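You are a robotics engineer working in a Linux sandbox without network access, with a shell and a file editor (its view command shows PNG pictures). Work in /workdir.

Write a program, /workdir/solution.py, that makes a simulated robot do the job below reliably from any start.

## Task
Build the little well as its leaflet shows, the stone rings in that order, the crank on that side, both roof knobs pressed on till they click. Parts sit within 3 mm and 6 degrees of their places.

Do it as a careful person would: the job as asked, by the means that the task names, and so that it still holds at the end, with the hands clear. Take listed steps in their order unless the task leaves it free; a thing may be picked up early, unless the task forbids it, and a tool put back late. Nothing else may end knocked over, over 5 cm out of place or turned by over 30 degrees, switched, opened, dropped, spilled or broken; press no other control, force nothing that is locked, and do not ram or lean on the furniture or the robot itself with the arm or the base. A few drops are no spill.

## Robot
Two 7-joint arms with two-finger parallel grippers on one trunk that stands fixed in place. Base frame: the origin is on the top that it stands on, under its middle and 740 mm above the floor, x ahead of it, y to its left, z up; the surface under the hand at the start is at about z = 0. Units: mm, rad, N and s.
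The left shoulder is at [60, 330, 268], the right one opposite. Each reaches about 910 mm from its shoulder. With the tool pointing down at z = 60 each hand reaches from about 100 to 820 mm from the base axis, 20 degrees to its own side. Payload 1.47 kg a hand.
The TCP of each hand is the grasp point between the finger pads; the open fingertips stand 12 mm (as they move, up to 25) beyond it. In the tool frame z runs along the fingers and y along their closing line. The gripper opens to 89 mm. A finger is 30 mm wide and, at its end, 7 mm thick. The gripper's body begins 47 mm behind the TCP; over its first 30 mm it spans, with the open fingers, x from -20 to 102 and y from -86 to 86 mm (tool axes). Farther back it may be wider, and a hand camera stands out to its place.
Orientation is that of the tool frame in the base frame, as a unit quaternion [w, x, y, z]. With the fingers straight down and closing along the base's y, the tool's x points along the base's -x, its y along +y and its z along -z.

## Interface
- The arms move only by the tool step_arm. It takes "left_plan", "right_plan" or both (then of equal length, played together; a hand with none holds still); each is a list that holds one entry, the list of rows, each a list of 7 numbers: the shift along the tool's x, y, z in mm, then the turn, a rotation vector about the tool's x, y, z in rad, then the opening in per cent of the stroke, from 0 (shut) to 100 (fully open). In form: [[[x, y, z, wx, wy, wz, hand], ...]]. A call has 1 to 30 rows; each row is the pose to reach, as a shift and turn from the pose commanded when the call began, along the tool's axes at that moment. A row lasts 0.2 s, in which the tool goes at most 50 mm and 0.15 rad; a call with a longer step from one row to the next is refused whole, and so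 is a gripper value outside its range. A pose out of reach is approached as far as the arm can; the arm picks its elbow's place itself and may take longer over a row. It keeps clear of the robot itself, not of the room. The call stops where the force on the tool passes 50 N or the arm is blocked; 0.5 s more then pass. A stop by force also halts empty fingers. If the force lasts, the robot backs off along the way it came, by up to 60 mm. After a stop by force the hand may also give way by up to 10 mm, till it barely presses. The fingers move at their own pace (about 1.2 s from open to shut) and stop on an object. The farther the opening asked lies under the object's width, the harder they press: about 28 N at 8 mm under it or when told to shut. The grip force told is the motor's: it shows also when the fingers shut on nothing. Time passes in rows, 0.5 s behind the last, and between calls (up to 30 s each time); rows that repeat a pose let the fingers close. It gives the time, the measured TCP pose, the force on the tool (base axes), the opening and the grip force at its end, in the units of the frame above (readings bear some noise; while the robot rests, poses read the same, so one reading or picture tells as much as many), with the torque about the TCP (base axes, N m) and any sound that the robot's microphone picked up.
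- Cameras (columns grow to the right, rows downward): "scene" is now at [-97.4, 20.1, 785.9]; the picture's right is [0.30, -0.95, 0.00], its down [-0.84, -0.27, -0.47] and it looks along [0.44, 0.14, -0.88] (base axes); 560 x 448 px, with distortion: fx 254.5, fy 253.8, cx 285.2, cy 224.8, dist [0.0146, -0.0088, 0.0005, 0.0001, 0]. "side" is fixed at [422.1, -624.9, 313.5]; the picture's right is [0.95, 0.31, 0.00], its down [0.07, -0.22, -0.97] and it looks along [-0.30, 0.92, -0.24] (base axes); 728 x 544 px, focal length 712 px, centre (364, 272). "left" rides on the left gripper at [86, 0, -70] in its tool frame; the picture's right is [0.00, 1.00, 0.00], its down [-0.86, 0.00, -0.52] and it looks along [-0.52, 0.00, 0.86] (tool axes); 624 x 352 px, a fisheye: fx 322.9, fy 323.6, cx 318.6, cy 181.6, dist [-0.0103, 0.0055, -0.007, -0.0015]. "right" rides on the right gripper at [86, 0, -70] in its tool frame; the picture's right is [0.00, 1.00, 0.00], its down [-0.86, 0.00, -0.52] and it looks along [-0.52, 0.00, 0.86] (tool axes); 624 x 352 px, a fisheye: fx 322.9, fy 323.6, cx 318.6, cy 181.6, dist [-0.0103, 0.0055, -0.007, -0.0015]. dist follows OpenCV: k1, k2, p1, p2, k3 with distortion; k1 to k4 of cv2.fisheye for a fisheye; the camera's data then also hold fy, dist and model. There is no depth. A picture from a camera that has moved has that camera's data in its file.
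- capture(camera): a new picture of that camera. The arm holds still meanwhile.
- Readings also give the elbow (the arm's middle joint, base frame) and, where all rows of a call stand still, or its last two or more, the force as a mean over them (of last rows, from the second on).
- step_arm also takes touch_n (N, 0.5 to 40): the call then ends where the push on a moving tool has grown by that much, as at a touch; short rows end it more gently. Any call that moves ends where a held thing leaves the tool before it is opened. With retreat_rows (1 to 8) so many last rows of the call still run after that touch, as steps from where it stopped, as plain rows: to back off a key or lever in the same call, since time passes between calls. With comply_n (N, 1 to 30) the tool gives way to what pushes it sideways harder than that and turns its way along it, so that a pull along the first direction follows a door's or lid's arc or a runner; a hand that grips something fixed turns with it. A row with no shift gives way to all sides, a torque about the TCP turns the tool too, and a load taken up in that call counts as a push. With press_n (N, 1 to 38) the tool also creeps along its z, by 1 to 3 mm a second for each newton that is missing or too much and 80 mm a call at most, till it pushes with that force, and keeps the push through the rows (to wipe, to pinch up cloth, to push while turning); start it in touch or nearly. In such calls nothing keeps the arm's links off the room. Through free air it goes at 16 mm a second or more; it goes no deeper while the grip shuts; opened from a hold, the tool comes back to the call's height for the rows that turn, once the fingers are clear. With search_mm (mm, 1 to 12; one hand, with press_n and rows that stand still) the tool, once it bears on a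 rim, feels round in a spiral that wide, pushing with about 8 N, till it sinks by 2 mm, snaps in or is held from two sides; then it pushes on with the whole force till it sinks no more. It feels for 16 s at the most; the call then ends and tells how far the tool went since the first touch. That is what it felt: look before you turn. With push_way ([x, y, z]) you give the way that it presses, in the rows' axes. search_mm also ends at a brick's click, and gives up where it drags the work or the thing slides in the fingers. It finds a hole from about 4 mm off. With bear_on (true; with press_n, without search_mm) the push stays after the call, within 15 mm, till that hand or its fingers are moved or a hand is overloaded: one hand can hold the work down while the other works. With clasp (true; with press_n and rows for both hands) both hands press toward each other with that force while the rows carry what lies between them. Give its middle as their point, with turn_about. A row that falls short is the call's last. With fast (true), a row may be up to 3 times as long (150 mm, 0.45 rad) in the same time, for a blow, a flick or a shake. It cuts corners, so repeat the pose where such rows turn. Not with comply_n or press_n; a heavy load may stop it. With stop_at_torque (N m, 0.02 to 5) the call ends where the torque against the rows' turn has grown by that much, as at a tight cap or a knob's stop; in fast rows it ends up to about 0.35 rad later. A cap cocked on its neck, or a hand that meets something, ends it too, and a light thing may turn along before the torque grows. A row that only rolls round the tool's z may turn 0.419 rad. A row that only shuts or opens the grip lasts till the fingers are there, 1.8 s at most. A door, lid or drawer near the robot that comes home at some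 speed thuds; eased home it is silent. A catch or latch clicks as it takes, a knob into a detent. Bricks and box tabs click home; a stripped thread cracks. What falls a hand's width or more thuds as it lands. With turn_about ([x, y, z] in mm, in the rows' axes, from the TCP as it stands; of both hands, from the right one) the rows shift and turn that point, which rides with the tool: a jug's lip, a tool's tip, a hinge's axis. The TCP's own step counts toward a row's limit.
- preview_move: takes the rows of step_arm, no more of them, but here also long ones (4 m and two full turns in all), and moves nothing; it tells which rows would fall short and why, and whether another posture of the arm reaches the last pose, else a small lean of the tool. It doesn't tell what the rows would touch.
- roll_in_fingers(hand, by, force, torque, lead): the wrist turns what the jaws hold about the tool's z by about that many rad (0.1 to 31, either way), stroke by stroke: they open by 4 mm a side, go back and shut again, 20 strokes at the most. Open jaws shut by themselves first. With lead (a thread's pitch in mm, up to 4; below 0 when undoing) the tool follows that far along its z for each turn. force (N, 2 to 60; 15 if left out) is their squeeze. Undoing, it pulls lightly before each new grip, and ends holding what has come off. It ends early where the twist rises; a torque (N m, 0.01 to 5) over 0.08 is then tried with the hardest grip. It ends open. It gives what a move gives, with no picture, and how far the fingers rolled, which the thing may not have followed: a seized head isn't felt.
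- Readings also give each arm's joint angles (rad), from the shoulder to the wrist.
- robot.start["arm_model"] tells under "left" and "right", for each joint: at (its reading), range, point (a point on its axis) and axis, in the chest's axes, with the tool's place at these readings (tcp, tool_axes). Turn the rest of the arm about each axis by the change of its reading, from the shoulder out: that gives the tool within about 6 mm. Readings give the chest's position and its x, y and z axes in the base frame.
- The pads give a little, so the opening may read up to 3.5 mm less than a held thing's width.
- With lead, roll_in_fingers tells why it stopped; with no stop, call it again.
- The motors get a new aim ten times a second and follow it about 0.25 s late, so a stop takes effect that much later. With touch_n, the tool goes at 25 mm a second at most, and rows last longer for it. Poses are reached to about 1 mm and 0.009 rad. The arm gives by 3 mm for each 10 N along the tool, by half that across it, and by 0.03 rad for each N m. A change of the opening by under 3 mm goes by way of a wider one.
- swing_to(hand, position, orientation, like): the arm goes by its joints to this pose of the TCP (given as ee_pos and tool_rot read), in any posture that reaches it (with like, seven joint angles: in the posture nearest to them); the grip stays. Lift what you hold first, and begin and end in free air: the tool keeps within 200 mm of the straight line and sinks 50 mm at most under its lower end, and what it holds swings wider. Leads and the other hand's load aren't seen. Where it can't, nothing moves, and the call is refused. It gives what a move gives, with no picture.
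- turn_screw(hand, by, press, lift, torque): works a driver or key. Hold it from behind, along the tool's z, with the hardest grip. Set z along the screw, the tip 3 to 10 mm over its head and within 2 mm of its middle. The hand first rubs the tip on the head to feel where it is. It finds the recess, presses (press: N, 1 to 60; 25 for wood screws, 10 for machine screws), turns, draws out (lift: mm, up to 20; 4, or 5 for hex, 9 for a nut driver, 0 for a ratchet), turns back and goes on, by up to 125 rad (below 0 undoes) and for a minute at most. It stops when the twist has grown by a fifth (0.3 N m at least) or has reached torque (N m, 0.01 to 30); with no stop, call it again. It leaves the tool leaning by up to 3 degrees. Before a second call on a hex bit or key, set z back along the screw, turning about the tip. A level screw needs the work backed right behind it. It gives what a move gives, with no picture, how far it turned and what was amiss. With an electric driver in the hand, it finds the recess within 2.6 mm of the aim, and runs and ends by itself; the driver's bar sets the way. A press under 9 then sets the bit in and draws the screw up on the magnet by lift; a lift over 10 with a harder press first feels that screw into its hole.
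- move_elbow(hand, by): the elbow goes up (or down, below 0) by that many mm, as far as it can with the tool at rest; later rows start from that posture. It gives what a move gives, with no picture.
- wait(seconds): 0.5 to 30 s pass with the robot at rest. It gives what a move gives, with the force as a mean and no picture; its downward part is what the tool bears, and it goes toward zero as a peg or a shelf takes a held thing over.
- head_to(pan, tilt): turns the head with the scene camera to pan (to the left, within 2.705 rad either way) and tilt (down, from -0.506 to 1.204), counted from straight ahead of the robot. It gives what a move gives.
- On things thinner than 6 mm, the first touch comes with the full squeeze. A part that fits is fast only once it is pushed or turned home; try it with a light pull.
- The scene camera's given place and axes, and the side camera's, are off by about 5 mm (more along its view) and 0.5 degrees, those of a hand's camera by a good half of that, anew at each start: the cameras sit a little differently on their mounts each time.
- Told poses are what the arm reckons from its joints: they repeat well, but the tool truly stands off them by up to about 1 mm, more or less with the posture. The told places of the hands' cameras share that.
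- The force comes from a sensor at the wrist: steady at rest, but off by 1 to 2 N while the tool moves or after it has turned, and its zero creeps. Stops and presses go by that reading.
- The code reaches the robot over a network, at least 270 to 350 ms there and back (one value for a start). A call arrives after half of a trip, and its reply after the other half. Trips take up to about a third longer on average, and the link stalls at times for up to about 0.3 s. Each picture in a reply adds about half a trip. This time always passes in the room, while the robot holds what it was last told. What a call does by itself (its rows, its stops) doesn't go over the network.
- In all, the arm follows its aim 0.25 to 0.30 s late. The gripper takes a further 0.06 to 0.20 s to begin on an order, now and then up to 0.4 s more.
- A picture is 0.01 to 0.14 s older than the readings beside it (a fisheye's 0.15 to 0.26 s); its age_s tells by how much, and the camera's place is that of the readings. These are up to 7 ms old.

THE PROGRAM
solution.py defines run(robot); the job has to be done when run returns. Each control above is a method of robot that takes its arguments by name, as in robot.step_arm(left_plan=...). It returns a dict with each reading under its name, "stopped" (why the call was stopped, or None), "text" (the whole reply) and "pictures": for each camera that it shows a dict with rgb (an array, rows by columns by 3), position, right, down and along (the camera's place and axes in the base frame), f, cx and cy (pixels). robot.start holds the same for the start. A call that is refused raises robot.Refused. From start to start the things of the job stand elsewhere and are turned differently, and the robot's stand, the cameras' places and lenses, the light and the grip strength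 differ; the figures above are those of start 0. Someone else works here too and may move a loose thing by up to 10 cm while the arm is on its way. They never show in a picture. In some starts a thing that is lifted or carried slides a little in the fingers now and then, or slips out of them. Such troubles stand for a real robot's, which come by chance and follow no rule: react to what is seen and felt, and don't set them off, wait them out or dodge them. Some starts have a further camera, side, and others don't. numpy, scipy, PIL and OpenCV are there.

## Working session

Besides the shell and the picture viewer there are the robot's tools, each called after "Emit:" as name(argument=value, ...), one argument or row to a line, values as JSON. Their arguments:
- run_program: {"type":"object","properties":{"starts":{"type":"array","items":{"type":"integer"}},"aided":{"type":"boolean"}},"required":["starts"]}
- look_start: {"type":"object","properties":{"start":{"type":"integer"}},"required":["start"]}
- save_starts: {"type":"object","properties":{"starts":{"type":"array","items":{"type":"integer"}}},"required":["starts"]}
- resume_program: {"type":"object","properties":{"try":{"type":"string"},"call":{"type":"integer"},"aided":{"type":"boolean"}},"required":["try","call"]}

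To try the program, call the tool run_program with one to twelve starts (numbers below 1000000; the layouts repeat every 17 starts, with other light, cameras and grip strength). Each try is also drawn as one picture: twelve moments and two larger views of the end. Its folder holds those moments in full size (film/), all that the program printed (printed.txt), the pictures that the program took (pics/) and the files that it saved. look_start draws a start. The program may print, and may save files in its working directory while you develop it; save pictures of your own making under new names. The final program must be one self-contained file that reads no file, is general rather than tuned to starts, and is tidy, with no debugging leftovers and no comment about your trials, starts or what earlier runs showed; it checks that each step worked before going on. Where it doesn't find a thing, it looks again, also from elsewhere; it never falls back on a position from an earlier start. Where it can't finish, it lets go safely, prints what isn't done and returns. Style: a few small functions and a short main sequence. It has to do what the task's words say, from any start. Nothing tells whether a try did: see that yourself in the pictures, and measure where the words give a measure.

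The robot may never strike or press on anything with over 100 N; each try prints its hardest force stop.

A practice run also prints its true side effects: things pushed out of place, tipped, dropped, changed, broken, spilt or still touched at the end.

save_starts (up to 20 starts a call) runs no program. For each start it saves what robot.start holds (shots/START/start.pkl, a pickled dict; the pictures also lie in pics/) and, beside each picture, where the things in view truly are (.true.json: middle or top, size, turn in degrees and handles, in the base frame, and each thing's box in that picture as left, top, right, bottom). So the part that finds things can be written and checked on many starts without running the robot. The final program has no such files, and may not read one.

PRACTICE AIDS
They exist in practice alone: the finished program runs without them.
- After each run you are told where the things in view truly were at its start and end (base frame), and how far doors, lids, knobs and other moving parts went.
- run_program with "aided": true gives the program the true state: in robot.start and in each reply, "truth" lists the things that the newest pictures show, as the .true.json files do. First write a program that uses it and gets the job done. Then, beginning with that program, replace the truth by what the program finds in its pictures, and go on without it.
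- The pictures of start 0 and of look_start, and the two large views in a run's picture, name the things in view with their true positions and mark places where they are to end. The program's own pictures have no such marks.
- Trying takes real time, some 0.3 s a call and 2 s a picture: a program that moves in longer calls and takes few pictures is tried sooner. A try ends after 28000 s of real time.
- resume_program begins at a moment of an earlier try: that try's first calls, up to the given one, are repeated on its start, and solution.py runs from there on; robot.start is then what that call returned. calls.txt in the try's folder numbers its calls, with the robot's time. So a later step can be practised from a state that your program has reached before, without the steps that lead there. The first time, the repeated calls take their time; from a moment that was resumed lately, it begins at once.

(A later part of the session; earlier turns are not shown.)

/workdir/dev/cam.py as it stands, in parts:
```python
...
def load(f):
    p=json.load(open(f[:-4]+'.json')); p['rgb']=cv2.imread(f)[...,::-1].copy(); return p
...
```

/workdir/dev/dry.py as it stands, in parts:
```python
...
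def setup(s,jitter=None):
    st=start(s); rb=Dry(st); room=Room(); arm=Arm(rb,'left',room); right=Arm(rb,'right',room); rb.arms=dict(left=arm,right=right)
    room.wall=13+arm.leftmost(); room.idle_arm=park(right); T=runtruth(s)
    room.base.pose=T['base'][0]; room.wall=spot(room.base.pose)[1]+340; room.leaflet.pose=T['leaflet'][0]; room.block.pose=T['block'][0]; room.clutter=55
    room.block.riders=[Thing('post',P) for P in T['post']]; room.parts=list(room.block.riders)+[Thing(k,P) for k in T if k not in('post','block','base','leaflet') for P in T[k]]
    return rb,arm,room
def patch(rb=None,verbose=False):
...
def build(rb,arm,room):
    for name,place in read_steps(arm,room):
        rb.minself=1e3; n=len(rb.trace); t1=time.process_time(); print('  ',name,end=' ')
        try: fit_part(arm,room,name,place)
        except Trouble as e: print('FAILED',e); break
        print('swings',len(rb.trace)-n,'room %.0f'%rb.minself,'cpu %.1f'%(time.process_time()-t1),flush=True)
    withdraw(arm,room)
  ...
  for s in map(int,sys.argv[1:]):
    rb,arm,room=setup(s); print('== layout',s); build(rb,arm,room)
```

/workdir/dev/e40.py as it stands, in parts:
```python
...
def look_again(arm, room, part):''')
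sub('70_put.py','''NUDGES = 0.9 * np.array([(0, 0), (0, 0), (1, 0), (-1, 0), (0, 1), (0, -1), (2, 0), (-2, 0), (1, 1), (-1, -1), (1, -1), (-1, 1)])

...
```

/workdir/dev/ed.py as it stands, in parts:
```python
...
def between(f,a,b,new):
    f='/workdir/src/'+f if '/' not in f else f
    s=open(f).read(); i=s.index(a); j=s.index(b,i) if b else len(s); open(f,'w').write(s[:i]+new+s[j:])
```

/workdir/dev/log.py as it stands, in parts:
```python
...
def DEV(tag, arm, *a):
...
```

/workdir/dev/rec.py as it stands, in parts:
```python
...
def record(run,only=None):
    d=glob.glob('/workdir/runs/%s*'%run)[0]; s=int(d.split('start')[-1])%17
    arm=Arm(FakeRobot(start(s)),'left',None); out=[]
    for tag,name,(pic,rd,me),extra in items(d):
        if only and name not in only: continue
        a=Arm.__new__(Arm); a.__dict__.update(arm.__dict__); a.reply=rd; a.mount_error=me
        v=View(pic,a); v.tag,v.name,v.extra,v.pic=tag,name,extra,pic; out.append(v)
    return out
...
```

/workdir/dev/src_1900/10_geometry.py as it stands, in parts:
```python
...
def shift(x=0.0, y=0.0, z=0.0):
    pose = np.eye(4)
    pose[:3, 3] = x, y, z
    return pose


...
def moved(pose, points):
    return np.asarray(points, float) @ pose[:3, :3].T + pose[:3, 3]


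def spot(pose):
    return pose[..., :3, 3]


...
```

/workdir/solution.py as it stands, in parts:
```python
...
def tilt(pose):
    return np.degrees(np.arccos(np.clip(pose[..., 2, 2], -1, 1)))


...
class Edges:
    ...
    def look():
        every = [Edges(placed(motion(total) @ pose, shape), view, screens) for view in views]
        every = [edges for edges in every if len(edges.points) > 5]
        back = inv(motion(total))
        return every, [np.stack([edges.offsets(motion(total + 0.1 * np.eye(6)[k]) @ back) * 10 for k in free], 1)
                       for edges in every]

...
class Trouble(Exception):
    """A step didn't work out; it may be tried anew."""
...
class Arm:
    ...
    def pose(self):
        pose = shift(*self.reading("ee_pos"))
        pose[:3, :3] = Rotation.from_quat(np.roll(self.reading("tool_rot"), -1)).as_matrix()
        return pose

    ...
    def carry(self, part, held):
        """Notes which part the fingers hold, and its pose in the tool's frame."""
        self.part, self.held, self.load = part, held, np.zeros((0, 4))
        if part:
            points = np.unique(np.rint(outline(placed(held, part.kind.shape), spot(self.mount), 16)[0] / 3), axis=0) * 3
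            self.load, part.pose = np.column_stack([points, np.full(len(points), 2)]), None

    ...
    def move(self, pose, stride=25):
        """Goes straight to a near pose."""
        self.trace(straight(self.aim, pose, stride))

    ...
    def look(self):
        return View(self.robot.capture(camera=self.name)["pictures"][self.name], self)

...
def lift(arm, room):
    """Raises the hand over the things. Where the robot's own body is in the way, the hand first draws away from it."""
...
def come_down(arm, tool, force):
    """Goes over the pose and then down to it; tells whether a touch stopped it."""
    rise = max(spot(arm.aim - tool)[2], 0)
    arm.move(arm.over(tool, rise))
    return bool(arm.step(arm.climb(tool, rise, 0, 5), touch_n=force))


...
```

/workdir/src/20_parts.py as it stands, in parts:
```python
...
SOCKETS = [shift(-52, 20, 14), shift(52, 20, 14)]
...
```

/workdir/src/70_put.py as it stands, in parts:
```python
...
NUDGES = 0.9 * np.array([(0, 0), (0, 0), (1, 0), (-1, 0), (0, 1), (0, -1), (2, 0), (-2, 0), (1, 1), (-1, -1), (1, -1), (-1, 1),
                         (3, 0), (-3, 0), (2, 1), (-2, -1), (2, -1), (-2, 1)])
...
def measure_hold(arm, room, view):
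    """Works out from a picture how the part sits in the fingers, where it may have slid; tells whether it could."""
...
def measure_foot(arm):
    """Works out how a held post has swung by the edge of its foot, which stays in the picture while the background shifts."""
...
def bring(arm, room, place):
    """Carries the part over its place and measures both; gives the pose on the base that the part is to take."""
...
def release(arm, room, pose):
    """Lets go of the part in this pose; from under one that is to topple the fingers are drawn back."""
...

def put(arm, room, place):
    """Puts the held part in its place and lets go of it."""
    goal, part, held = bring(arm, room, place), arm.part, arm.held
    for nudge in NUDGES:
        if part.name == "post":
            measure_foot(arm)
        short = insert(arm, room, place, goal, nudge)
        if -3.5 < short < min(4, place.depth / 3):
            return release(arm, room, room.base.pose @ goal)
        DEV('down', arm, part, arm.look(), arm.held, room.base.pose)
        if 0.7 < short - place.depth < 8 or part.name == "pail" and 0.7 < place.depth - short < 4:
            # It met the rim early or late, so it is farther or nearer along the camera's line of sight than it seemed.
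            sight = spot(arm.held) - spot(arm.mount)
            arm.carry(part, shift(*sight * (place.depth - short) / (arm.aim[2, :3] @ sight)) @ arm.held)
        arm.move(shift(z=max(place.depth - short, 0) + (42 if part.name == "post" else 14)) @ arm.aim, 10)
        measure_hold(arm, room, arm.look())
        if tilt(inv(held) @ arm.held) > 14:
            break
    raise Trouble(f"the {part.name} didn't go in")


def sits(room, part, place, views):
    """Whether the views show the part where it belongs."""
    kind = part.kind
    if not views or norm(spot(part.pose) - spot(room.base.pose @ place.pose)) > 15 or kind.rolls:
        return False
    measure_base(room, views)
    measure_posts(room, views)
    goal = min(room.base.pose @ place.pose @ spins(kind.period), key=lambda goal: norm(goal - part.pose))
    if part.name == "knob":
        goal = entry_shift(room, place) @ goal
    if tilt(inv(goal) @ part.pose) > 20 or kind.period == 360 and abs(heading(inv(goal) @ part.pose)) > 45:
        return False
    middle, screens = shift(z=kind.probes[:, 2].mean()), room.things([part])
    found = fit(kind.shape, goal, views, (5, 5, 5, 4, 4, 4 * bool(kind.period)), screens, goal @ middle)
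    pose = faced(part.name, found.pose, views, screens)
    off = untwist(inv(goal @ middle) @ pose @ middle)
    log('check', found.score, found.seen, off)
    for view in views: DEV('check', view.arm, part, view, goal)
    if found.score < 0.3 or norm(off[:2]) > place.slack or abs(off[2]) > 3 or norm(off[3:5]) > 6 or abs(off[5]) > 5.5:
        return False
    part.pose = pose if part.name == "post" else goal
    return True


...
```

View /workdir/dev/m.png

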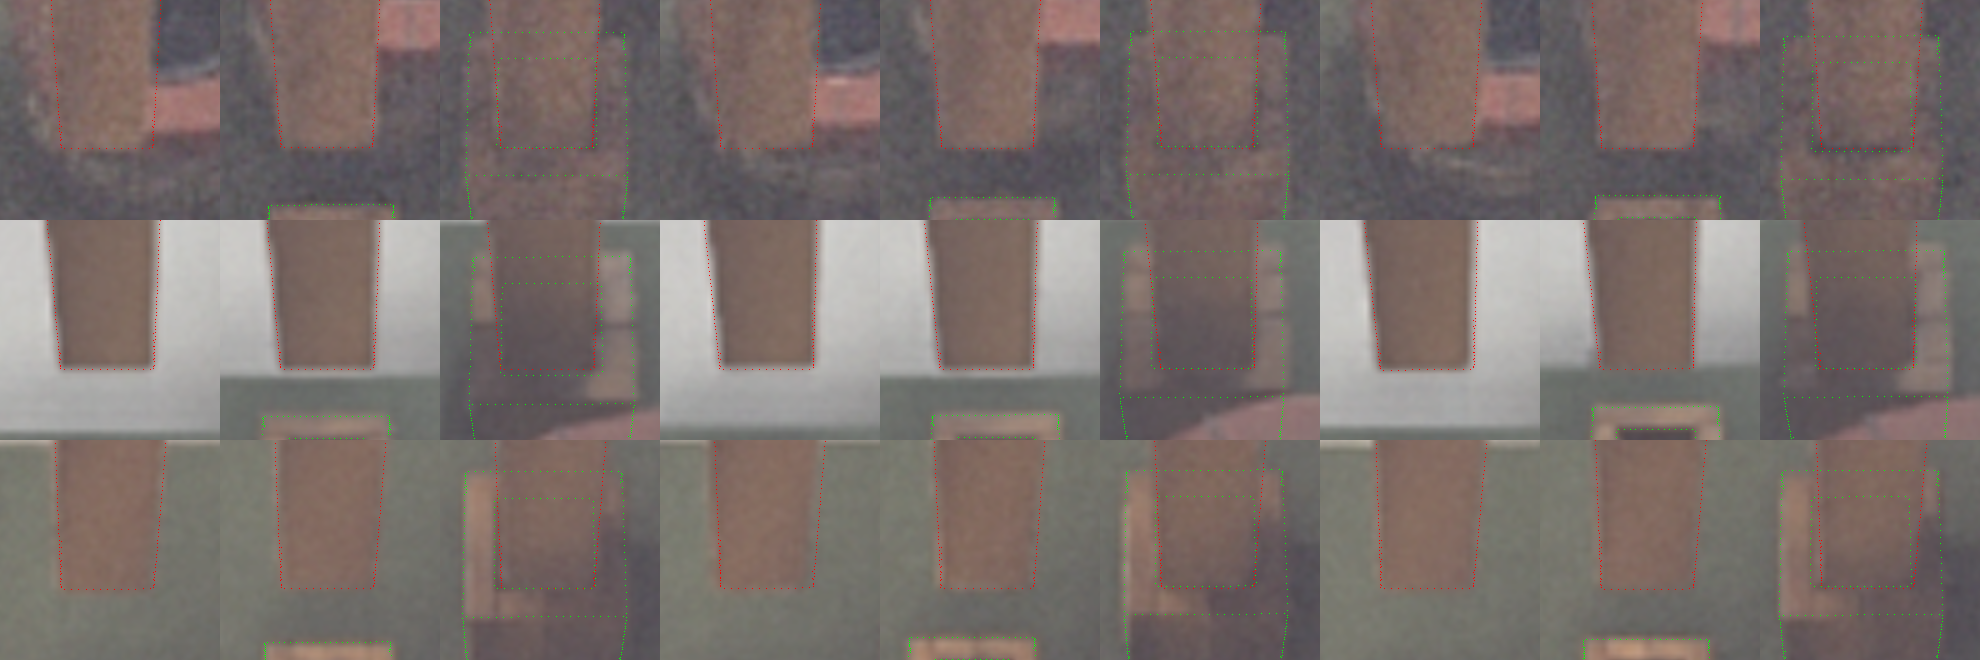

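```bash
cd /workdir/dev; export OMP_NUM_THREADS=1 OPENBLAS_NUM_THREADS=1; cat > a14.py <<'P'
from rec import *
for run in ('040_start228','040_start234'):
    d=glob.glob('/workdir/runs/'+run)[0]; f=open(d+'/record.pks','rb'); n=0
    while f.peek(1) and n<36:
        tag,name,(pic,rd,me),extra=pickle.load(f)
        if name=='post' and tag in('foot','down','measure'):
            P=shift(*rd['left_ee_pos']); P[:3,:3]=Rotation.from_quat(np.roll(rd['left_tool_rot'],-1)).as_matrix()
            held,base=extra; n+=1
            print(run,tag,spot(P),'tip',moved(P,(0,0,117)),'foot-socket',spot(P@held)-spot(base@SOCKETS[1]),'held',spot(held),'F',np.array(rd['left_ft_force']),np.array(rd['left_ft_torque']))
P
python3 a14.py; cd ..; awk -v k=9 '/== STEP/{on=($3==k)} on' runs/040_start230/log.txt | grep -vE "^(hunch|above|examined)" | cut -c1-150 | sed -n 1,60p
```

```text
040_start228 measure [255.4  97.9 190.2] tip [255.4   98.89  73.2 ] foot-socket [ 0.   -0.04 59.75] held [  0.     0.   116.92] F [-0.3 -0.6  0.4] [ 0.08 -0.03  0.01]
040_start228 foot [255.1  98.1 235.5] tip [255.27  98.93 118.5 ] foot-socket [ -1.68   0.06 105.05] held [  0.94  -1.29 116.93] F [-0.4 -0.9  0.1] [ 0.12 -0.06  0.  ]
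040_start228 foot [255.4  98.1 220.4] tip [255.4   99.09 103.4 ] foot-socket [-1.54  0.22 89.95] held [  0.94  -1.29 116.93] F [-0.4 -0.6  0.8] [ 0.09 -0.04  0.  ]
040_start228 foot [255.6  97.7 205.2] tip [255.77  98.53  88.2 ] foot-socket [-1.18 -0.34 74.75] held [  0.94  -1.29 116.93] F [-0.4 -0.3  0.5] [ 0.04 -0.05  0.  ]
040_start228 down [257.   98.2 148.1] tip [257.17  99.03  31.1 ] foot-socket [ 0.53 -0.58 17.64] held [  0.2   -0.98 116.94] F [-0.4  0.2  0.4] [-0.04  0.02  0.  ]
040_start228 measure [256.9  99.5 190.2] tip [256.9  100.16  73.2 ] foot-socket [ 0.26  0.55 59.74] held [  0.2   -0.98 116.94] F [ 0.1  0.  -0.6] [-0.01  0.01 -0.02]
040_start228 foot [257.   99.3 235.2] tip [257.17 100.13 118.2 ] foot-socket [  0.8    0.4  104.74] held [  0.08  -0.7  116.94] F [ 0.   0.2 -0.3] [-0.02 -0.01  0.  ]
040_start228 foot [256.9  99.2 220.3] tip [257.07 100.03 103.3 ] foot-socket [ 0.7   0.3  89.84] held [  0.08  -0.7  116.94] F [ 0.3 -0.4 -0.4] [0.05 0.05 0.01]
040_start228 foot [257.2  98.9 205.5] tip [257.37  99.4   88.5 ] foot-socket [ 1.   -0.33 75.04] held [  0.08  -0.7  116.94] F [-0.1  0.2 -0.2] [-0.02 -0.01  0.  ]
040_start228 down [256.   99.9 148.9] tip [256.   100.56  31.9 ] foot-socket [-0.71  0.62 18.44] held [ -0.13  -1.05 116.94] F [-0.2  0.3  0.5] [0.02 0.04 0.01]
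040_start228 measure [255.  100.5 190.9] tip [255.17 101.    73.9 ] foot-socket [-1.55  1.05 60.44] held [ -0.13  -1.05 116.94] F [ 0.1  0.1 -0.3] [-0.02  0.03 -0.01]
040_start228 foot [255.4 100.8 235.9] tip [255.57 101.3  118.9 ] foot-socket [ -1.02   1.36 105.45] held [ -0.12  -0.92 116.93] F [ 0.1  0.1 -0.2] [-0.03  0.02  0.01]
040_start228 foot [255.3 100.6 220.3] tip [255.47 101.1  103.3 ] foot-socket [-1.12  1.16 89.85] held [ -0.12  -0.92 116.93] F [-0.1  0.1  0.3] [-0.03  0.    0.02]
040_start228 foot [255.8 100.  205.9] tip [255.97 100.5   88.9 ] foot-socket [-0.62  0.56 75.45] held [ -0.12  -0.92 116.93] F [-0.1  0.2 -0.1] [-0.04 -0.02  0.  ]
040_start228 down [255.8 101.1 148.7] tip [256.79 100.44  31.71] foot-socket [ 0.11  1.37 18.25] held [  0.75  -1.02 116.92] F [-0.4  0.1  0.6] [ 0.07  0.   -0.02]
040_start228 measure [255.6 100.7 190.9] tip [256.59  99.71  73.91] foot-socket [-0.09  0.64 60.45] held [  0.75  -1.02 116.92] F [-0.2 -0.1 -0.3] [ 0.03 -0.03 -0.01]
040_start228 foot [256.  101.9 235.9] tip [256.99 101.24 118.91] foot-socket [  0.37   2.79 105.44] held [  1.36  -0.96 116.93] F [-0.2 -0.3 -0.2] [ 0.05 -0.01  0.  ]
040_start228 foot [256.  100.9 220.3] tip [256.99 100.24 103.31] foot-socket [ 0.37  1.79 89.84] held [  1.36  -0.96 116.93] F [-0.2 -0.1 -0.2] [ 0.02 -0.03 -0.02]
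040_start228 foot [256.4 101.  205.1] tip [257.39 100.34  88.11] foot-socket [ 0.77  1.89 74.64] held [  1.36  -0.96 116.93] F [ 0.1 -0.1 -0.3] [0.04 0.01 0.  ]
040_start228 down [256.1  97.8 148. ] tip [256.76  97.13  31.  ] foot-socket [ 0.14 -2.24 17.54] held [  0.43  -0.96 116.94] F [-0.7  0.4  0.3] [0.01 0.03 0.  ]
040_start228 measure [256.   98.2 191.2] tip [256.99  97.53  74.21] foot-socket [ 0.37 -1.84 60.74] held [  0.43  -0.96 116.94] F [-0.2 -0.1 -0.4] [ 0.01 -0.04  0.  ]
040_start228 foot [255.9  98.4 235.9] tip [256.89  97.73 118.91] foot-socket [  0.42  -1.39 105.43] held [  0.68  -0.82 116.94] F [ 0.1  0.  -0.4] [ 0.    0.01 -0.01]
040_start228 foot [256.3  97.8 220.7] tip [257.29  97.13 103.71] foot-socket [ 0.82 -1.99 90.23] held [  0.68  -0.82 116.94] F [-0.2  0.  -0.1] [-0.02 -0.03 -0.01]
040_start228 foot [256.3  98.  205.7] tip [257.29  97.33  88.71] foot-socket [ 0.82 -1.79 75.23] held [  0.68  -0.82 116.94] F [-0.2  0.1 -0.1] [ 0.   -0.03  0.01]
040_start228 down [257.   98.9 148.4] tip [257.33  98.9   31.4 ] foot-socket [ 0.53 -0.11 17.93] held [  0.8   -1.14 116.94] F [-0.2 -0.3  0.1] [-0.01  0.04 -0.01]
040_start228 measure [256.9  99.6 190.8] tip [257.4   99.76  73.8 ] foot-socket [ 0.6   0.76 60.33] held [  0.8   -1.14 116.94] F [-0.1  0.3 -0.6] [-0.04 -0.01  0.  ]
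040_start228 foot [256.8  99.7 235.7] tip [257.3   99.87 118.7 ] foot-socket [  0.76   0.87 105.21] held [  0.81  -0.87 116.96] F [ 0.  -0.3 -0.1] [0.04 0.   0.01]
040_start228 foot [256.9  99.5 220. ] tip [257.4   99.66 103.  ] foot-socket [ 0.86  0.67 89.51] held [  0.81  -0.87 116.96] F [ 0.4 -0.1 -0.3] [0.02 0.06 0.  ]
040_start228 foot [257.1  99.5 205.4] tip [257.6   99.66  88.4 ] foot-socket [ 1.06  0.67 74.91] held [  0.81  -0.87 116.96] F [-0.1  0.4  0. ] [-0.05  0.01  0.  ]
040_start228 down [255.2  99.7 148.8] tip [256.85  99.7   31.81] foot-socket [-0.14  0.66 18.31] held [  0.78  -1.33 116.96] F [0.  0.1 0.9] [ 0.01  0.04 -0.01]
040_start228 measure [255.1  99.8 190.4] tip [257.09  99.8   73.42] foot-socket [ 0.1   0.76 59.91] held [  0.78  -1.33 116.96] F [ 0.   0.  -0.5] [ 0.    0.   -0.01]
040_start228 foot [255.3  99.7 235.8] tip [257.29  99.7  118.82] foot-socket [  0.39   0.77 105.32] held [  0.89  -1.23 116.96] F [-0.2  0.1 -0.3] [-0.01 -0.03  0.  ]
040_start228 foot [254.9  99.9 221.1] tip [256.89  99.9  104.12] foot-socket [-0.01  0.98 90.62] held [  0.89  -1.23 116.96] F [ 0.3 -0.3 -0.1] [ 0.02  0.04 -0.01]
040_start228 foot [255.5 100.  205.3] tip [257.49 100.    88.32] foot-socket [ 0.59  1.08 74.82] held [  0.89  -1.23 116.96] F [ 0.   0.  -0.4] [ 0.    0.   -0.01]
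040_start228 down [256.9 100.7 148.7] tip [257.07 100.87  31.7 ] foot-socket [ 0.11  1.65 18.22] held [  0.6   -1.29 116.96] F [-0.3  0.1  0.5] [ 0.05  0.   -0.01]
040_start228 measure [256.4 101.1 190.4] tip [256.9  101.26  73.4 ] foot-socket [-0.06  2.05 59.91] held [  0.6   -1.29 116.96] F [-0.2 -0.1 -0.5] [ 0.02 -0.03  0.  ]
040_start234 measure [235.5 326.6 189.9] tip [218.92 326.82  74.08] foot-socket [-69.19 180.52  57.29] held [ 18.03   0.   117.4 ] F [-0.1  0.1 -0.2] [-0.02 -0.01  0.  ]
040_start234 measure [305.9 145.9 190.8] tip [306.13 146.37  73.8 ] foot-socket [-0.08  0.56 60.06] held [  0.     0.   116.92] F [ 0.4 -0.3  0.1] [0.04 0.04 0.01]
040_start234 foot [305.7 145.8 235.4] tip [305.93 146.27 118.4 ] foot-socket [ -1.08  -1.92 104.96] held [ -1.89   2.19 116.89] F [ 0.1  0.  -0.3] [-0.01  0.01  0.02]
040_start234 foot [306.3 145.5 220.3] tip [306.53 145.97 103.3 ] foot-socket [-0.48 -2.22 89.86] held [ -1.89   2.19 116.89] F [ 0.3 -0.2  0.2] [0.04 0.04 0.  ]
040_start234 foot [306.1 146.2 205.9] tip [306.33 146.67  88.9 ] foot-socket [-0.68 -1.52 75.46] held [ -1.89   2.19 116.89] F [ 0.3 -0.2 -0.1] [0.04 0.03 0.  ]
040_start234 down [306.4 147.6 147. ] tip [306.63 148.07  30.  ] foot-socket [-0.17  0.4  16.56] held [ -1.68   1.68 116.89] F [ 0.1  0.1 -0.2] [-0.01  0.01  0.  ]
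040_start234 measure [307.  148.2 191.1] tip [307.23 148.67  74.1 ] foot-socket [ 0.43  1.   60.66] held [ -1.68   1.68 116.89] F [ 0.   0.1 -0.5] [-0.01 -0.01  0.  ]
040_start234 foot [307.2 148.6 235.5] tip [307.2  149.07 118.5 ] foot-socket [ -0.03   1.6  105.07] held [ -2.12   1.47 116.89] F [ 0.   0.1 -0.1] [-0.01  0.    0.  ]
040_start234 foot [307.3 148.1 221.1] tip [307.77 148.33 104.1 ] foot-socket [ 0.53  0.87 90.66] held [ -2.12   1.47 116.89] F [ 0.5 -0.6  0.3] [ 0.07  0.06 -0.01]
040_start234 foot [306.9 148.5 205.4] tip [307.13 148.5   88.4 ] foot-socket [-0.1   1.03 74.97] held [ -2.12   1.47 116.89] F [0.  0.1 0.1] [-0.01  0.    0.  ]
040_start234 down [307.8 147.6 147.5] tip [307.33 147.13  30.5 ] foot-socket [ 0.34  0.22 17.09] held [ -1.88   0.91 116.89] F [-0.2  0.3  0.2] [0.02 0.02 0.  ]
040_start234 measure [308.  147.9 191.3] tip [307.77 147.2   74.3 ] foot-socket [ 0.77  0.29 60.89] held [ -1.88   0.91 116.89] F [ 0.  -0.3  0.1] [ 0.04 -0.02 -0.01]
040_start234 foot [307.9 148.1 235.7] tip [307.43 147.4  118.7 ] foot-socket [ -0.04   0.09 105.23] held [ -2.35   1.31 116.95] F [ 0.2 -0.4 -0.1] [ 0.05  0.02 -0.02]
040_start234 foot [307.3 148.1 220.6] tip [306.83 147.4  103.6 ] foot-socket [-0.64  0.09 90.13] held [ -2.35   1.31 116.95] F [ 0.   0.1 -0.3] [-0.01 -0.01  0.  ]
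040_start234 foot [308.  147.9 205.7] tip [307.53 147.2   88.7 ] foot-socket [ 0.06 -0.11 75.23] held [ -2.35   1.31 116.95] F [ 0.   0.2 -0.2] [-0.02 -0.01  0.  ]
040_start234 down [308.3 148.  148.3] tip [308.54 146.83  31.31] foot-socket [ 1.12 -0.31 17.83] held [ -2.29   1.14 116.95] F [0.  0.1 0.5] [0.01 0.04 0.  ]
040_start234 measure [307.6 147.8 190.7] tip [307.84 146.4   73.71] foot-socket [ 0.42 -0.74 60.23] held [ -2.29   1.14 116.95] F [-0.1  0.  -0.8] [ 0.01 -0.01  0.  ]
040_start234 foot [306.9 148.  235.4] tip [307.14 146.6  118.41] foot-socket [ -0.81  -0.59 104.92] held [ -2.82   1.19 116.96] F [ 0.   0.  -0.5] [ 0.    0.01 -0.01]
040_start234 foot [307.8 147.4 220.5] tip [308.03 146.   103.51] foot-socket [ 0.09 -1.19 90.02] held [ -2.82   1.19 116.96] F [ 0.1  0.1 -0.1] [-0.01  0.03 -0.01]
040_start234 foot [307.5 147.7 205.7] tip [307.73 146.53  88.71] foot-socket [-0.21 -0.65 75.22] held [ -2.82   1.19 116.96] F [0.2 0.  0. ] [ 0.01  0.04 -0.02]
040_start234 down [306.1 147.1 147.3] tip [306.8  147.34  30.3 ] foot-socket [-0.51  0.13 16.79] held [ -2.2    1.19 116.96] F [0.3 0.3 0. ] [ 0.02 -0.01  0.  ]
040_start234 measure [305.6 147.2 190.8] tip [306.3 147.2  73.8] foot-socket [-1.01 -0.   60.29] held [ -2.2    1.19 116.96] F [ 0.  -0.1 -0.5] [0.02 0.   0.  ]
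040_start234 foot [305.5 147.8 235.7] tip [305.97 148.04 118.7 ] foot-socket [ -1.69   1.14 105.17] held [ -2.54   0.88 116.99] F [ 0.1  0.1 -0.5] [-0.01  0.01  0.  ]
040_start234 foot [306.2 147.4 220.8] tip [306.67 147.4  103.8 ] foot-socket [-0.99  0.51 90.27] held [ -2.54   0.88 116.99] F [-0.1 -0.2 -0.3] [ 0.03 -0.01  0.  ]
040_start234 foot [306.  148.  205.9] tip [306.47 148.    88.9 ] foot-socket [-1.19  1.11 75.37] held [ -2.54   0.88 116.99] F [ 0.2  0.3 -0.2] [-0.04  0.03  0.01]
040_start234 down [306.8 146.2 148.2] tip [307.27 146.43  31.2 ] foot-socket [-0.41 -0.69 17.67] held [ -2.56   1.12 116.99] F [-0.1  0.3 -0.1] [0.02 0.02 0.01]
040_start234 measure [306.8 146.5 190.3] tip [307.5 146.5  73.3] foot-socket [-0.18 -0.62 59.76] held [ -2.56   1.12 116.99] F [-0.1  0.  -0.3] [ 0.   -0.02 -0.01]
040_start234 foot [306.9 147.  235.7] tip [307.37 147.   118.7 ] foot-socket [ -0.51  -0.05 105.14] held [ -2.76   1.05 117.01] F [ 0.1 -0.4  0. ] [ 0.06  0.   -0.01]
040_start234 foot [306.7 147.1 220.9] tip [307.17 147.1  103.9 ] foot-socket [-0.71  0.05 90.34] held [ -2.76   1.05 117.01] F [-0.1  0.  -0.1] [-0.01 -0.03  0.  ]
040_start234 foot [306.9 146.9 205.2] tip [307.6  146.67  88.2 ] foot-socket [-0.28 -0.38 74.64] held [ -2.76   1.05 117.01] F [ 0.1  0.1 -0.3] [-0.01  0.02  0.01]
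040_start234 down [307.1 148.6 146.8] tip [307.8  148.13  29.8 ] foot-socket [-0.1   0.86 16.25] held [ -2.78   1.28 117.01] F [-0.1 -0.2 -0.3] [ 0.03 -0.03  0.  ]
040_start234 measure [306.6 148.9 191.4] tip [307.3  148.43  74.4 ] foot-socket [-0.6   1.16 60.85] held [ -2.78   1.28 117.01] F [ 0.1  0.1 -0.4] [-0.01  0.    0.  ]
040_start234 foot [307.1 149.2 236.5] tip [307.8  148.73 119.5 ] foot-socket [  0.22   1.61 105.91] held [ -2.47   1.13 117.04] F [ 0.2  0.1 -0.5] [-0.01  0.01 -0.01]
040_start234 foot [307.9 148.8 221.4] tip [308.6  148.33 104.4 ] foot-socket [ 1.02  1.21 90.81] held [ -2.47   1.13 117.04] F [ 0.   0.1 -0.2] [0. 0. 0.]
040_start234 foot [306.6 148.4 206.6] tip [307.3  147.93  89.6 ] foot-socket [-0.28  0.81 76.01] held [ -2.47   1.13 117.04] F [0.1 0.  0.2] [ 0.01  0.01 -0.01]
040_start234 down [309.1 147.5 148.2] tip [310.27 146.57  31.21] foot-socket [ 2.41 -0.16 17.61] held [ -2.75   0.71 117.04] F [-0.5  0.2  0.8] [ 0.   -0.03 -0.01]
== STEP 9 roof clock 655.50 cpu 170.38 call 324
offer roof 3.41 roof 0.00
hold roof cost 3.41 ready True lean 0.00 [ 0.   -0.   53.47]
look roof 0.44 [-0.55  0.2  -0.24] other 0.44 [375.56 385.84   0.     0.     0.    15.33]
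between 0.50 of 0.58 0.83 [-0.03 -0.13  0.01] hold [  0.     0.   164.67]
shut 14.00 spin -0.00
  STOP swing_to stopped (left hand): the held thing left the tool; the commanded pose is now the measured one opening 0.00
TROUBLE the roof slipped out of the fingers 680.00 [257.8 150.1 235.8]
find roof [False, False, False] 0 0.00 None
find roof [True, False, False] 1 0.16 [ 260.08 -385.19    0.     -0.     -0.   -179.72]
find roof [False, True, False] 2 0.50 [410.34 180.62   0.     0.     0.   130.18]
offer roof 56.55 roof 0.00
hold roof cost 56.54 ready False lean 9.00 [-0.   32.14 73.18]
look roof 0.47 [ 0.52  0.15 -0.29] other 0.47 [409.88 180.91   0.     0.     0.   129.91]
between 0.44 of 0.53 0.81 [-0.14  0.33  0.07] hold [   4.77  -10.2  -129.57]
shut 3.20 spin 0.00
hold firm 0.54 [ 1.31 -0.03 -0.17] slid 0.56 [ 1.32  1.35 -0.41] 
set down roof [ 286.67 -106.73   25.97] tilt 73.00 26.77
find roof [False, False, False] 0 0.00 None
find roof [True, False, False] 1 0.48 [309.91 -65.     0.     0.     0.   -28.59]
offer roof 2.63 roof 0.01
hold roof cost 2.61 ready True lean 0.00 [ 0.   -0.   53.47]
look roof 0.48 [ 0.27 -0.14  0.04] other 0.48 [310.08 -65.25   0.     0.     0.   151.45]
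between 0.53 of 0.61 0.83 [-0.44  0.23 -0.12] hold [  -0.     -0.   -151.45]
shut 14.00 spin -0.00
hold firm 0.60 [-2.    0.69 -0.03] slid 0.61 [-2.09  0.63 -0.07] 
hold firm 0.59 [ 0.39  0.12 -0.03] slid 0.60 [ 0.32  0.76 -0.04] 
base 0.43 0.61 [-0.11  0.3  -0.1   0.27]
  post 0.43 0.67 [57.51  8.58]
  post 0.47 0.93 [-52.12  12.67]
insert [0. 0.] short 35.32 of 35 foot [-8.97 -3.44]
hold firm 0.64 [ 0.03 -0.1  -0.04] slid 0.64 [ 0.02  0.27 -0.01] 
insert [0. 0.] short 35.65 of 35 foot [-9.92 -2.3 ]
hold firm 0.63 [-0.3   0.02 -0.17] slid 0.63 [-0.31  0.1  -0.17] 
insert [0.9 0. ] short 35.08 of 35 foot [-9.22 -3.12]
hold firm 0.64 [ 0.06 -0.11 -0.39] slid 0.64 [ 0.04  0.05 -0.38] 
insert [-0.9  0. ] short 34.84 of 35 foot [-8.83 -3.19]
hold firm 0.64 [ 0.2  -0.08  0.1 ] slid 0.64 [ 0.15 -0.14  0.12] 
insert [0.  0.9] short 35.15 of 35 foot [-10.18  -3.03]
hold firm 0.63 [ 0.12  0.15 -0.15] slid 0.63 [ 0.07  0.13 -0.13] 
insert [ 0.  -0.9] short 35.07 of 35 foot [-9.29 -2.04]
hold firm 0.63 [ 0.49 -0.38 -0.57] slid 0.63 [ 0.47  0.44 -0.59] 
insert [1.8 0. ] short 34.29 of 35 foot [-9.61 -2.97]
hold firm 0.62 [-0.63  0.54 -0.56] slid 0.63 [-0.6  -0.57 -0.57] 
insert [-1.8  0. ] short 34.92 of 35 foot [-8.74 -3.  ]
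hold firm 0.64 [-0.19 -0.09 -0.04] slid 0.64 [-0.2   0.03 -0.04] 
insert [0.9 0.9] short 34.70 of 35 foot [-10.14  -2.52]
hold firm 0.63 [ 0.22  0.02 -0.64] slid 0.63 [ 0.26 -0.41 -0.67] 
insert [-0.9 -0.9] short 35.06 of 35 foot [-8.55 -2.77]
hold firm 0.64 [-0.23  0.03  0.11] slid 0.64 [-0.24  0.08  0.11] 
insert [ 0.9 -0.9] short 34.70 of 35 foot [-9.47 -3.56]
hold firm 0.64 [ 0.24  0.05 -0.32] slid 0.64 [ 0.24  0.07 -0.33] 
insert [-0.9  0.9] short 34.86 of 35 foot [-9.28 -2.61]
hold firm 0.64 [-0.01  0.07  0.12] slid 0.64 [-0.   -0.06  0.12] 
insert [2.7 0. ] short 35.00 of 35 foot [-9.15 -3.08]
hold firm 0.63 [-0.16 -0.33 -0.2 ] slid 0.63 [-0.16 -0.06 -0.2 ] 
insert [-2.7  0. ] short 35.13 of 35 foot [-9.38 -2.07]
hold firm 0.65 [ 0.17  0.2  -0.08] slid 0.65 [ 0.16 -0.03 -0.09] 
insert [1.8 0.9] short 34.96 of 35 foot [-9.67 -2.78]
hold firm 0.62 [-0.05  0.2   0.06] slid 0.62 [-0.07  0.04  0.06] 
```

```bash
cd /workdir; export OMP_NUM_THREADS=1 OPENBLAS_NUM_THREADS=1; cp -r src dev/src_1950
python3 - <<'P'
import sys; sys.path.insert(0,'/workdir/dev')
from ed import *
between('70_put.py','def put(arm, room, place):','def sits(','''def coax(arm, room, place, goal, nudges):
    """Tries the held part at its place with one nudge after another; tells whether it went in."""
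    part, held = arm.part, arm.held
    for nudge in nudges:
        if part.name == "post":
            measure_foot(arm)
        short = insert(arm, room, place, goal, nudge)
        if -3.5 < short < min(4, place.depth / 3):
            return True
        DEV('down', arm, part, arm.look(), arm.held, room.base.pose)
        if 0.7 < short - place.depth < 8 or part.name == "pail" and 0.7 < place.depth - short < 4:
            # It met the rim early or late, so it is farther or nearer along the camera's line of sight than it seemed.
            sight = spot(arm.held) - spot(arm.mount)
            arm.carry(part, shift(*sight * (place.depth - short) / (arm.aim[2, :3] @ sight)) @ arm.held)
        arm.move(shift(z=max(place.depth - short, 0) + (42 if part.name == "post" else 14)) @ arm.aim, 10)
        measure_hold(arm, room, arm.look())
        if tilt(inv(held) @ arm.held) > 14:
            raise Trouble(f"the {part.name} has turned in the fingers")
    return False


def put(arm, room, place):
    """Puts the held part in its place and lets go of it. After a few misses everything is measured anew."""
    for nudges in (NUDGES[:6], NUDGES):
        goal = bring(arm, room, place)
        if coax(arm, room, place, goal, nudges):
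            return release(arm, room, room.base.pose @ goal)
        lift(arm, room)
    raise Trouble(f"the {arm.part.name} didn't go in")


''')
P
./build.sh dev/log.py
cat > dev/x8.py <<'P'
from dry import *
patch(); n=[0]
def insert(arm,room,place,goal,nudge):
    home=room.base.pose@goal@inv(arm.held); n[0]+=1
    if n[0]%7: come_down(arm,shift(z=place.depth)@home,5); return place.depth
    come_down(arm,home,5); arm.clicks+=arm.part.name=="knob"; return 0
S.insert=insert
for s in map(int,sys.argv[1:]):
    rb,arm,room=setup(s); print('== layout',s); build(rb,arm,room)
P
cd dev; (python3 x8.py 0 > o0.txt 2>&1 & python3 x8.py 2 > o1.txt 2>&1; wait); cat o0.txt o1.txt | cut -c1-160; cd ..; cat strip.py; python3 strip.py; python3 dev/lint.py solution.py; awk 'length>125{print FILENAME": "FNR": "length": "$0}' solution.py
```

```text
== layout 0
   grey ring [grey ring lean 0 c 4] swings 4 room 29 cpu 8.8
   cream ring [cream ring lean 32 c 64] swings 5 room 40 cpu 7.2
   grey ring [grey ring lean 24 c 45] swings 4 room 31 cpu 6.7
   red ring [red ring lean 0 c 3] swings 3 room 27 cpu 8.6
   pail [pail lean 16 c 17] swings 3 room 46 cpu 2.6
   post [post lean 0 c 5] swings 6 room 25 cpu 3.7
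   post [post lean 24 c 19] swings 5 room 23 cpu 2.7
   windlass [windlass lean 0 c 2] swings 5 room 28 cpu 4.0
   beam [beam lean 0 c 4] swings 4 room 32 cpu 4.4
   roof [roof lean 8 c 8] swings 5 room 33 cpu 3.9
   knob [knob lean 8 c 6] swings 5 room 58 cpu 14.1
   knob [knob lean 8 c 8] swings 5 room 45 cpu 10.3
== layout 2
   grey ring [grey ring lean 0 c 5] swings 4 room 36 cpu 10.4
   cream ring [post lean 0 c 54] [set down post [266. -40.] tilt 0] [cream ring lean 24 c 59] swings 6 room 22 cpu 10.4
   grey ring [grey ring lean 0 c 2] swings 3 room 67 cpu 8.3
   red ring [red ring lean 0 c 4] swings 4 room 53 cpu 8.2
   pail [pail lean 8 c 12] swings 3 room 28 cpu 2.6
   post [post lean 0 c 3] swings 4 room 34 cpu 2.8
   post [post lean 0 c 2] swings 4 room 29 cpu 2.7
   windlass [windlass lean 0 c 2] swings 5 room 45 cpu 3.7
   beam [beam lean 0 c 3] swings 5 room 26 cpu 3.8
   roof [knob lean 8 c 65] [set down knob [346. -40.] tilt 0] [roof lean 0 c 4] swings 7 room 27 cpu 9.5
   knob [knob lean 8 c 6] swings 4 room 59 cpu 10.6
   knob [knob lean 8 c 7] swings 3 room 59 cpu 11.7
import glob, re
text = '\n\n\n'.join(open(f).read().strip('\n') for f in sorted(glob.glob('src/*.py'))) + '\n'
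def sub(a, b):
    global text
    assert text.count(a) == 1, (a, text.count(a))
    text = text.replace(a, b)
sub("""    steps = RESUME(arm, room)
    try:
        steps = steps or prepare(arm, room)
""", """    try:
""")
sub("""        while steps:
            DEV('step', arm, room, steps)
            fit_part(arm, room, *steps[0])
            steps.pop(0)
""", """        for name, place in prepare(arm, room):
            fit_part(arm, room, name, place)
""")
sub("        except Refusal as refusal:\n            log(", "        except Refusal:\n            log(")
text = '\n'.join(line for line in text.split('\n')
                 if not re.search(r"(?<![\w.])(log|DEV)\(|^\s*six = lambda", line))
open('solution.py', 'w').write(text)
unused top []
View unused methods []
Edges unused methods []
Plan unused methods []
Trouble unused methods []
Refusal unused methods []
NoWay unused methods []
Missing unused methods []
Arm unused methods []
Thing unused methods []
Room unused methods []
unused attrs set()
fit long 40
line maybe undefined {'step'}
circle maybe undefined {'step'}
motion maybe undefined {'pivot'}
look maybe undefined {'shape', 'views', 'screens', 'total', 'pose', 'free', 'motion'}
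route long 33
misses maybe undefined {'seen', 'every', 'spread', 'level'}
solution.py: 263: 134:                   *(rod(0.65, (-3.5, 3.5), shift(z=22.5) @ turn(y=angle) @ shift(z=9.25) @ ALONG_X) for angle in (-66, -22, 22, 66))],
solution.py: 272: 132:                  "wood", dots((-60, -40, -20, 0, 20, 40, 60), [0], [10]), 180, Pinch(16, dots((0, 28, -28, 54, -54), [0], [5]), 3)),
solution.py: 283: 142:            "pail": [KINDS["pail"]._replace(paint="lit tin", probes=dots((-3, 3), (-4, 4), (6, 16)), pinch=Pinch(20, [(0, 0, 16)], 6, ANY_YAW),
solution.py: 298: 131: GUARD = np.array([(-5, 49, -6, 41), (-5, -49, -6, 41), (0, 75, -54, 32), (0, -75, -54, 32), (-41, 0, -87, 38), (110, 0, -113, 41)])
solution.py: 751: 126:         return self.column + [ball(radius, middle) for middle, (link, *_, radius) in zip(self.body(self.joints), self.spheres)
solution.py: 806: 134:             can &= (miss < 2) & (self.spare(joints).min(1) > 0.01) & (self.link_room(joints) > margin) & (self.agility(joints) > 0.08)
solution.py: 901: 132:         usable = ((k, joints) for _, k, joints in offers if self.follow(joints[None], [poses[k], *straight(poses[k], ends[k], 20)]))
solution.py: 1075: 126:                  if other not in (thing, *thing.riders) and likeness(kind.paint, np.array(PAINTS[other.kind.paint][0])) > 0.5]
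solution.py: 1175: 127:     """Finds a thing in the views so far, or else in new ones, first from over a spot. What isn't sure is looked at closely."""
solution.py: 1258: 126:                 tints, papers = ([view.tints(moved(leaflet.pose @ SHEET, mark)) for mark in some] for some in (marks, around))
solution.py: 1259: 128:                 yield [tint - paper[paper[:, 0] > np.percentile(paper[:, 0], 80)].mean(0) for tint, paper in zip(tints, papers)]
solution.py: 1414: 126:                               + tightness(arm, part.kind.pinch.width, tools, other.solids) for other in others] + [0 * costs])
solution.py: 1518: 145:     merit = (rooms.mean(2) + rooms.min(2)).sum(0) - (part.kind.shape[0].kind == "rod") * abs(ways @ (part.pose @ part.kind.shape[0].pose)[:3, 2])
solution.py: 1572: 127: NUDGES = 0.9 * np.array([(0, 0), (0, 0), (1, 0), (-1, 0), (0, 1), (0, -1), (2, 0), (-2, 0), (1, 1), (-1, -1), (1, -1), (-1, 1),
solution.py: 1600: 126:     """Works out how a held post has swung by the edge of its foot, which stays in the picture while the background shifts."""
solution.py: 1849: 132:         again = [shift(*moved(pose, kind.pinch.points[0])) @ turn(z=heading(pose @ turn(y=-90))) @ slanted for pose in poses[lying]]
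```

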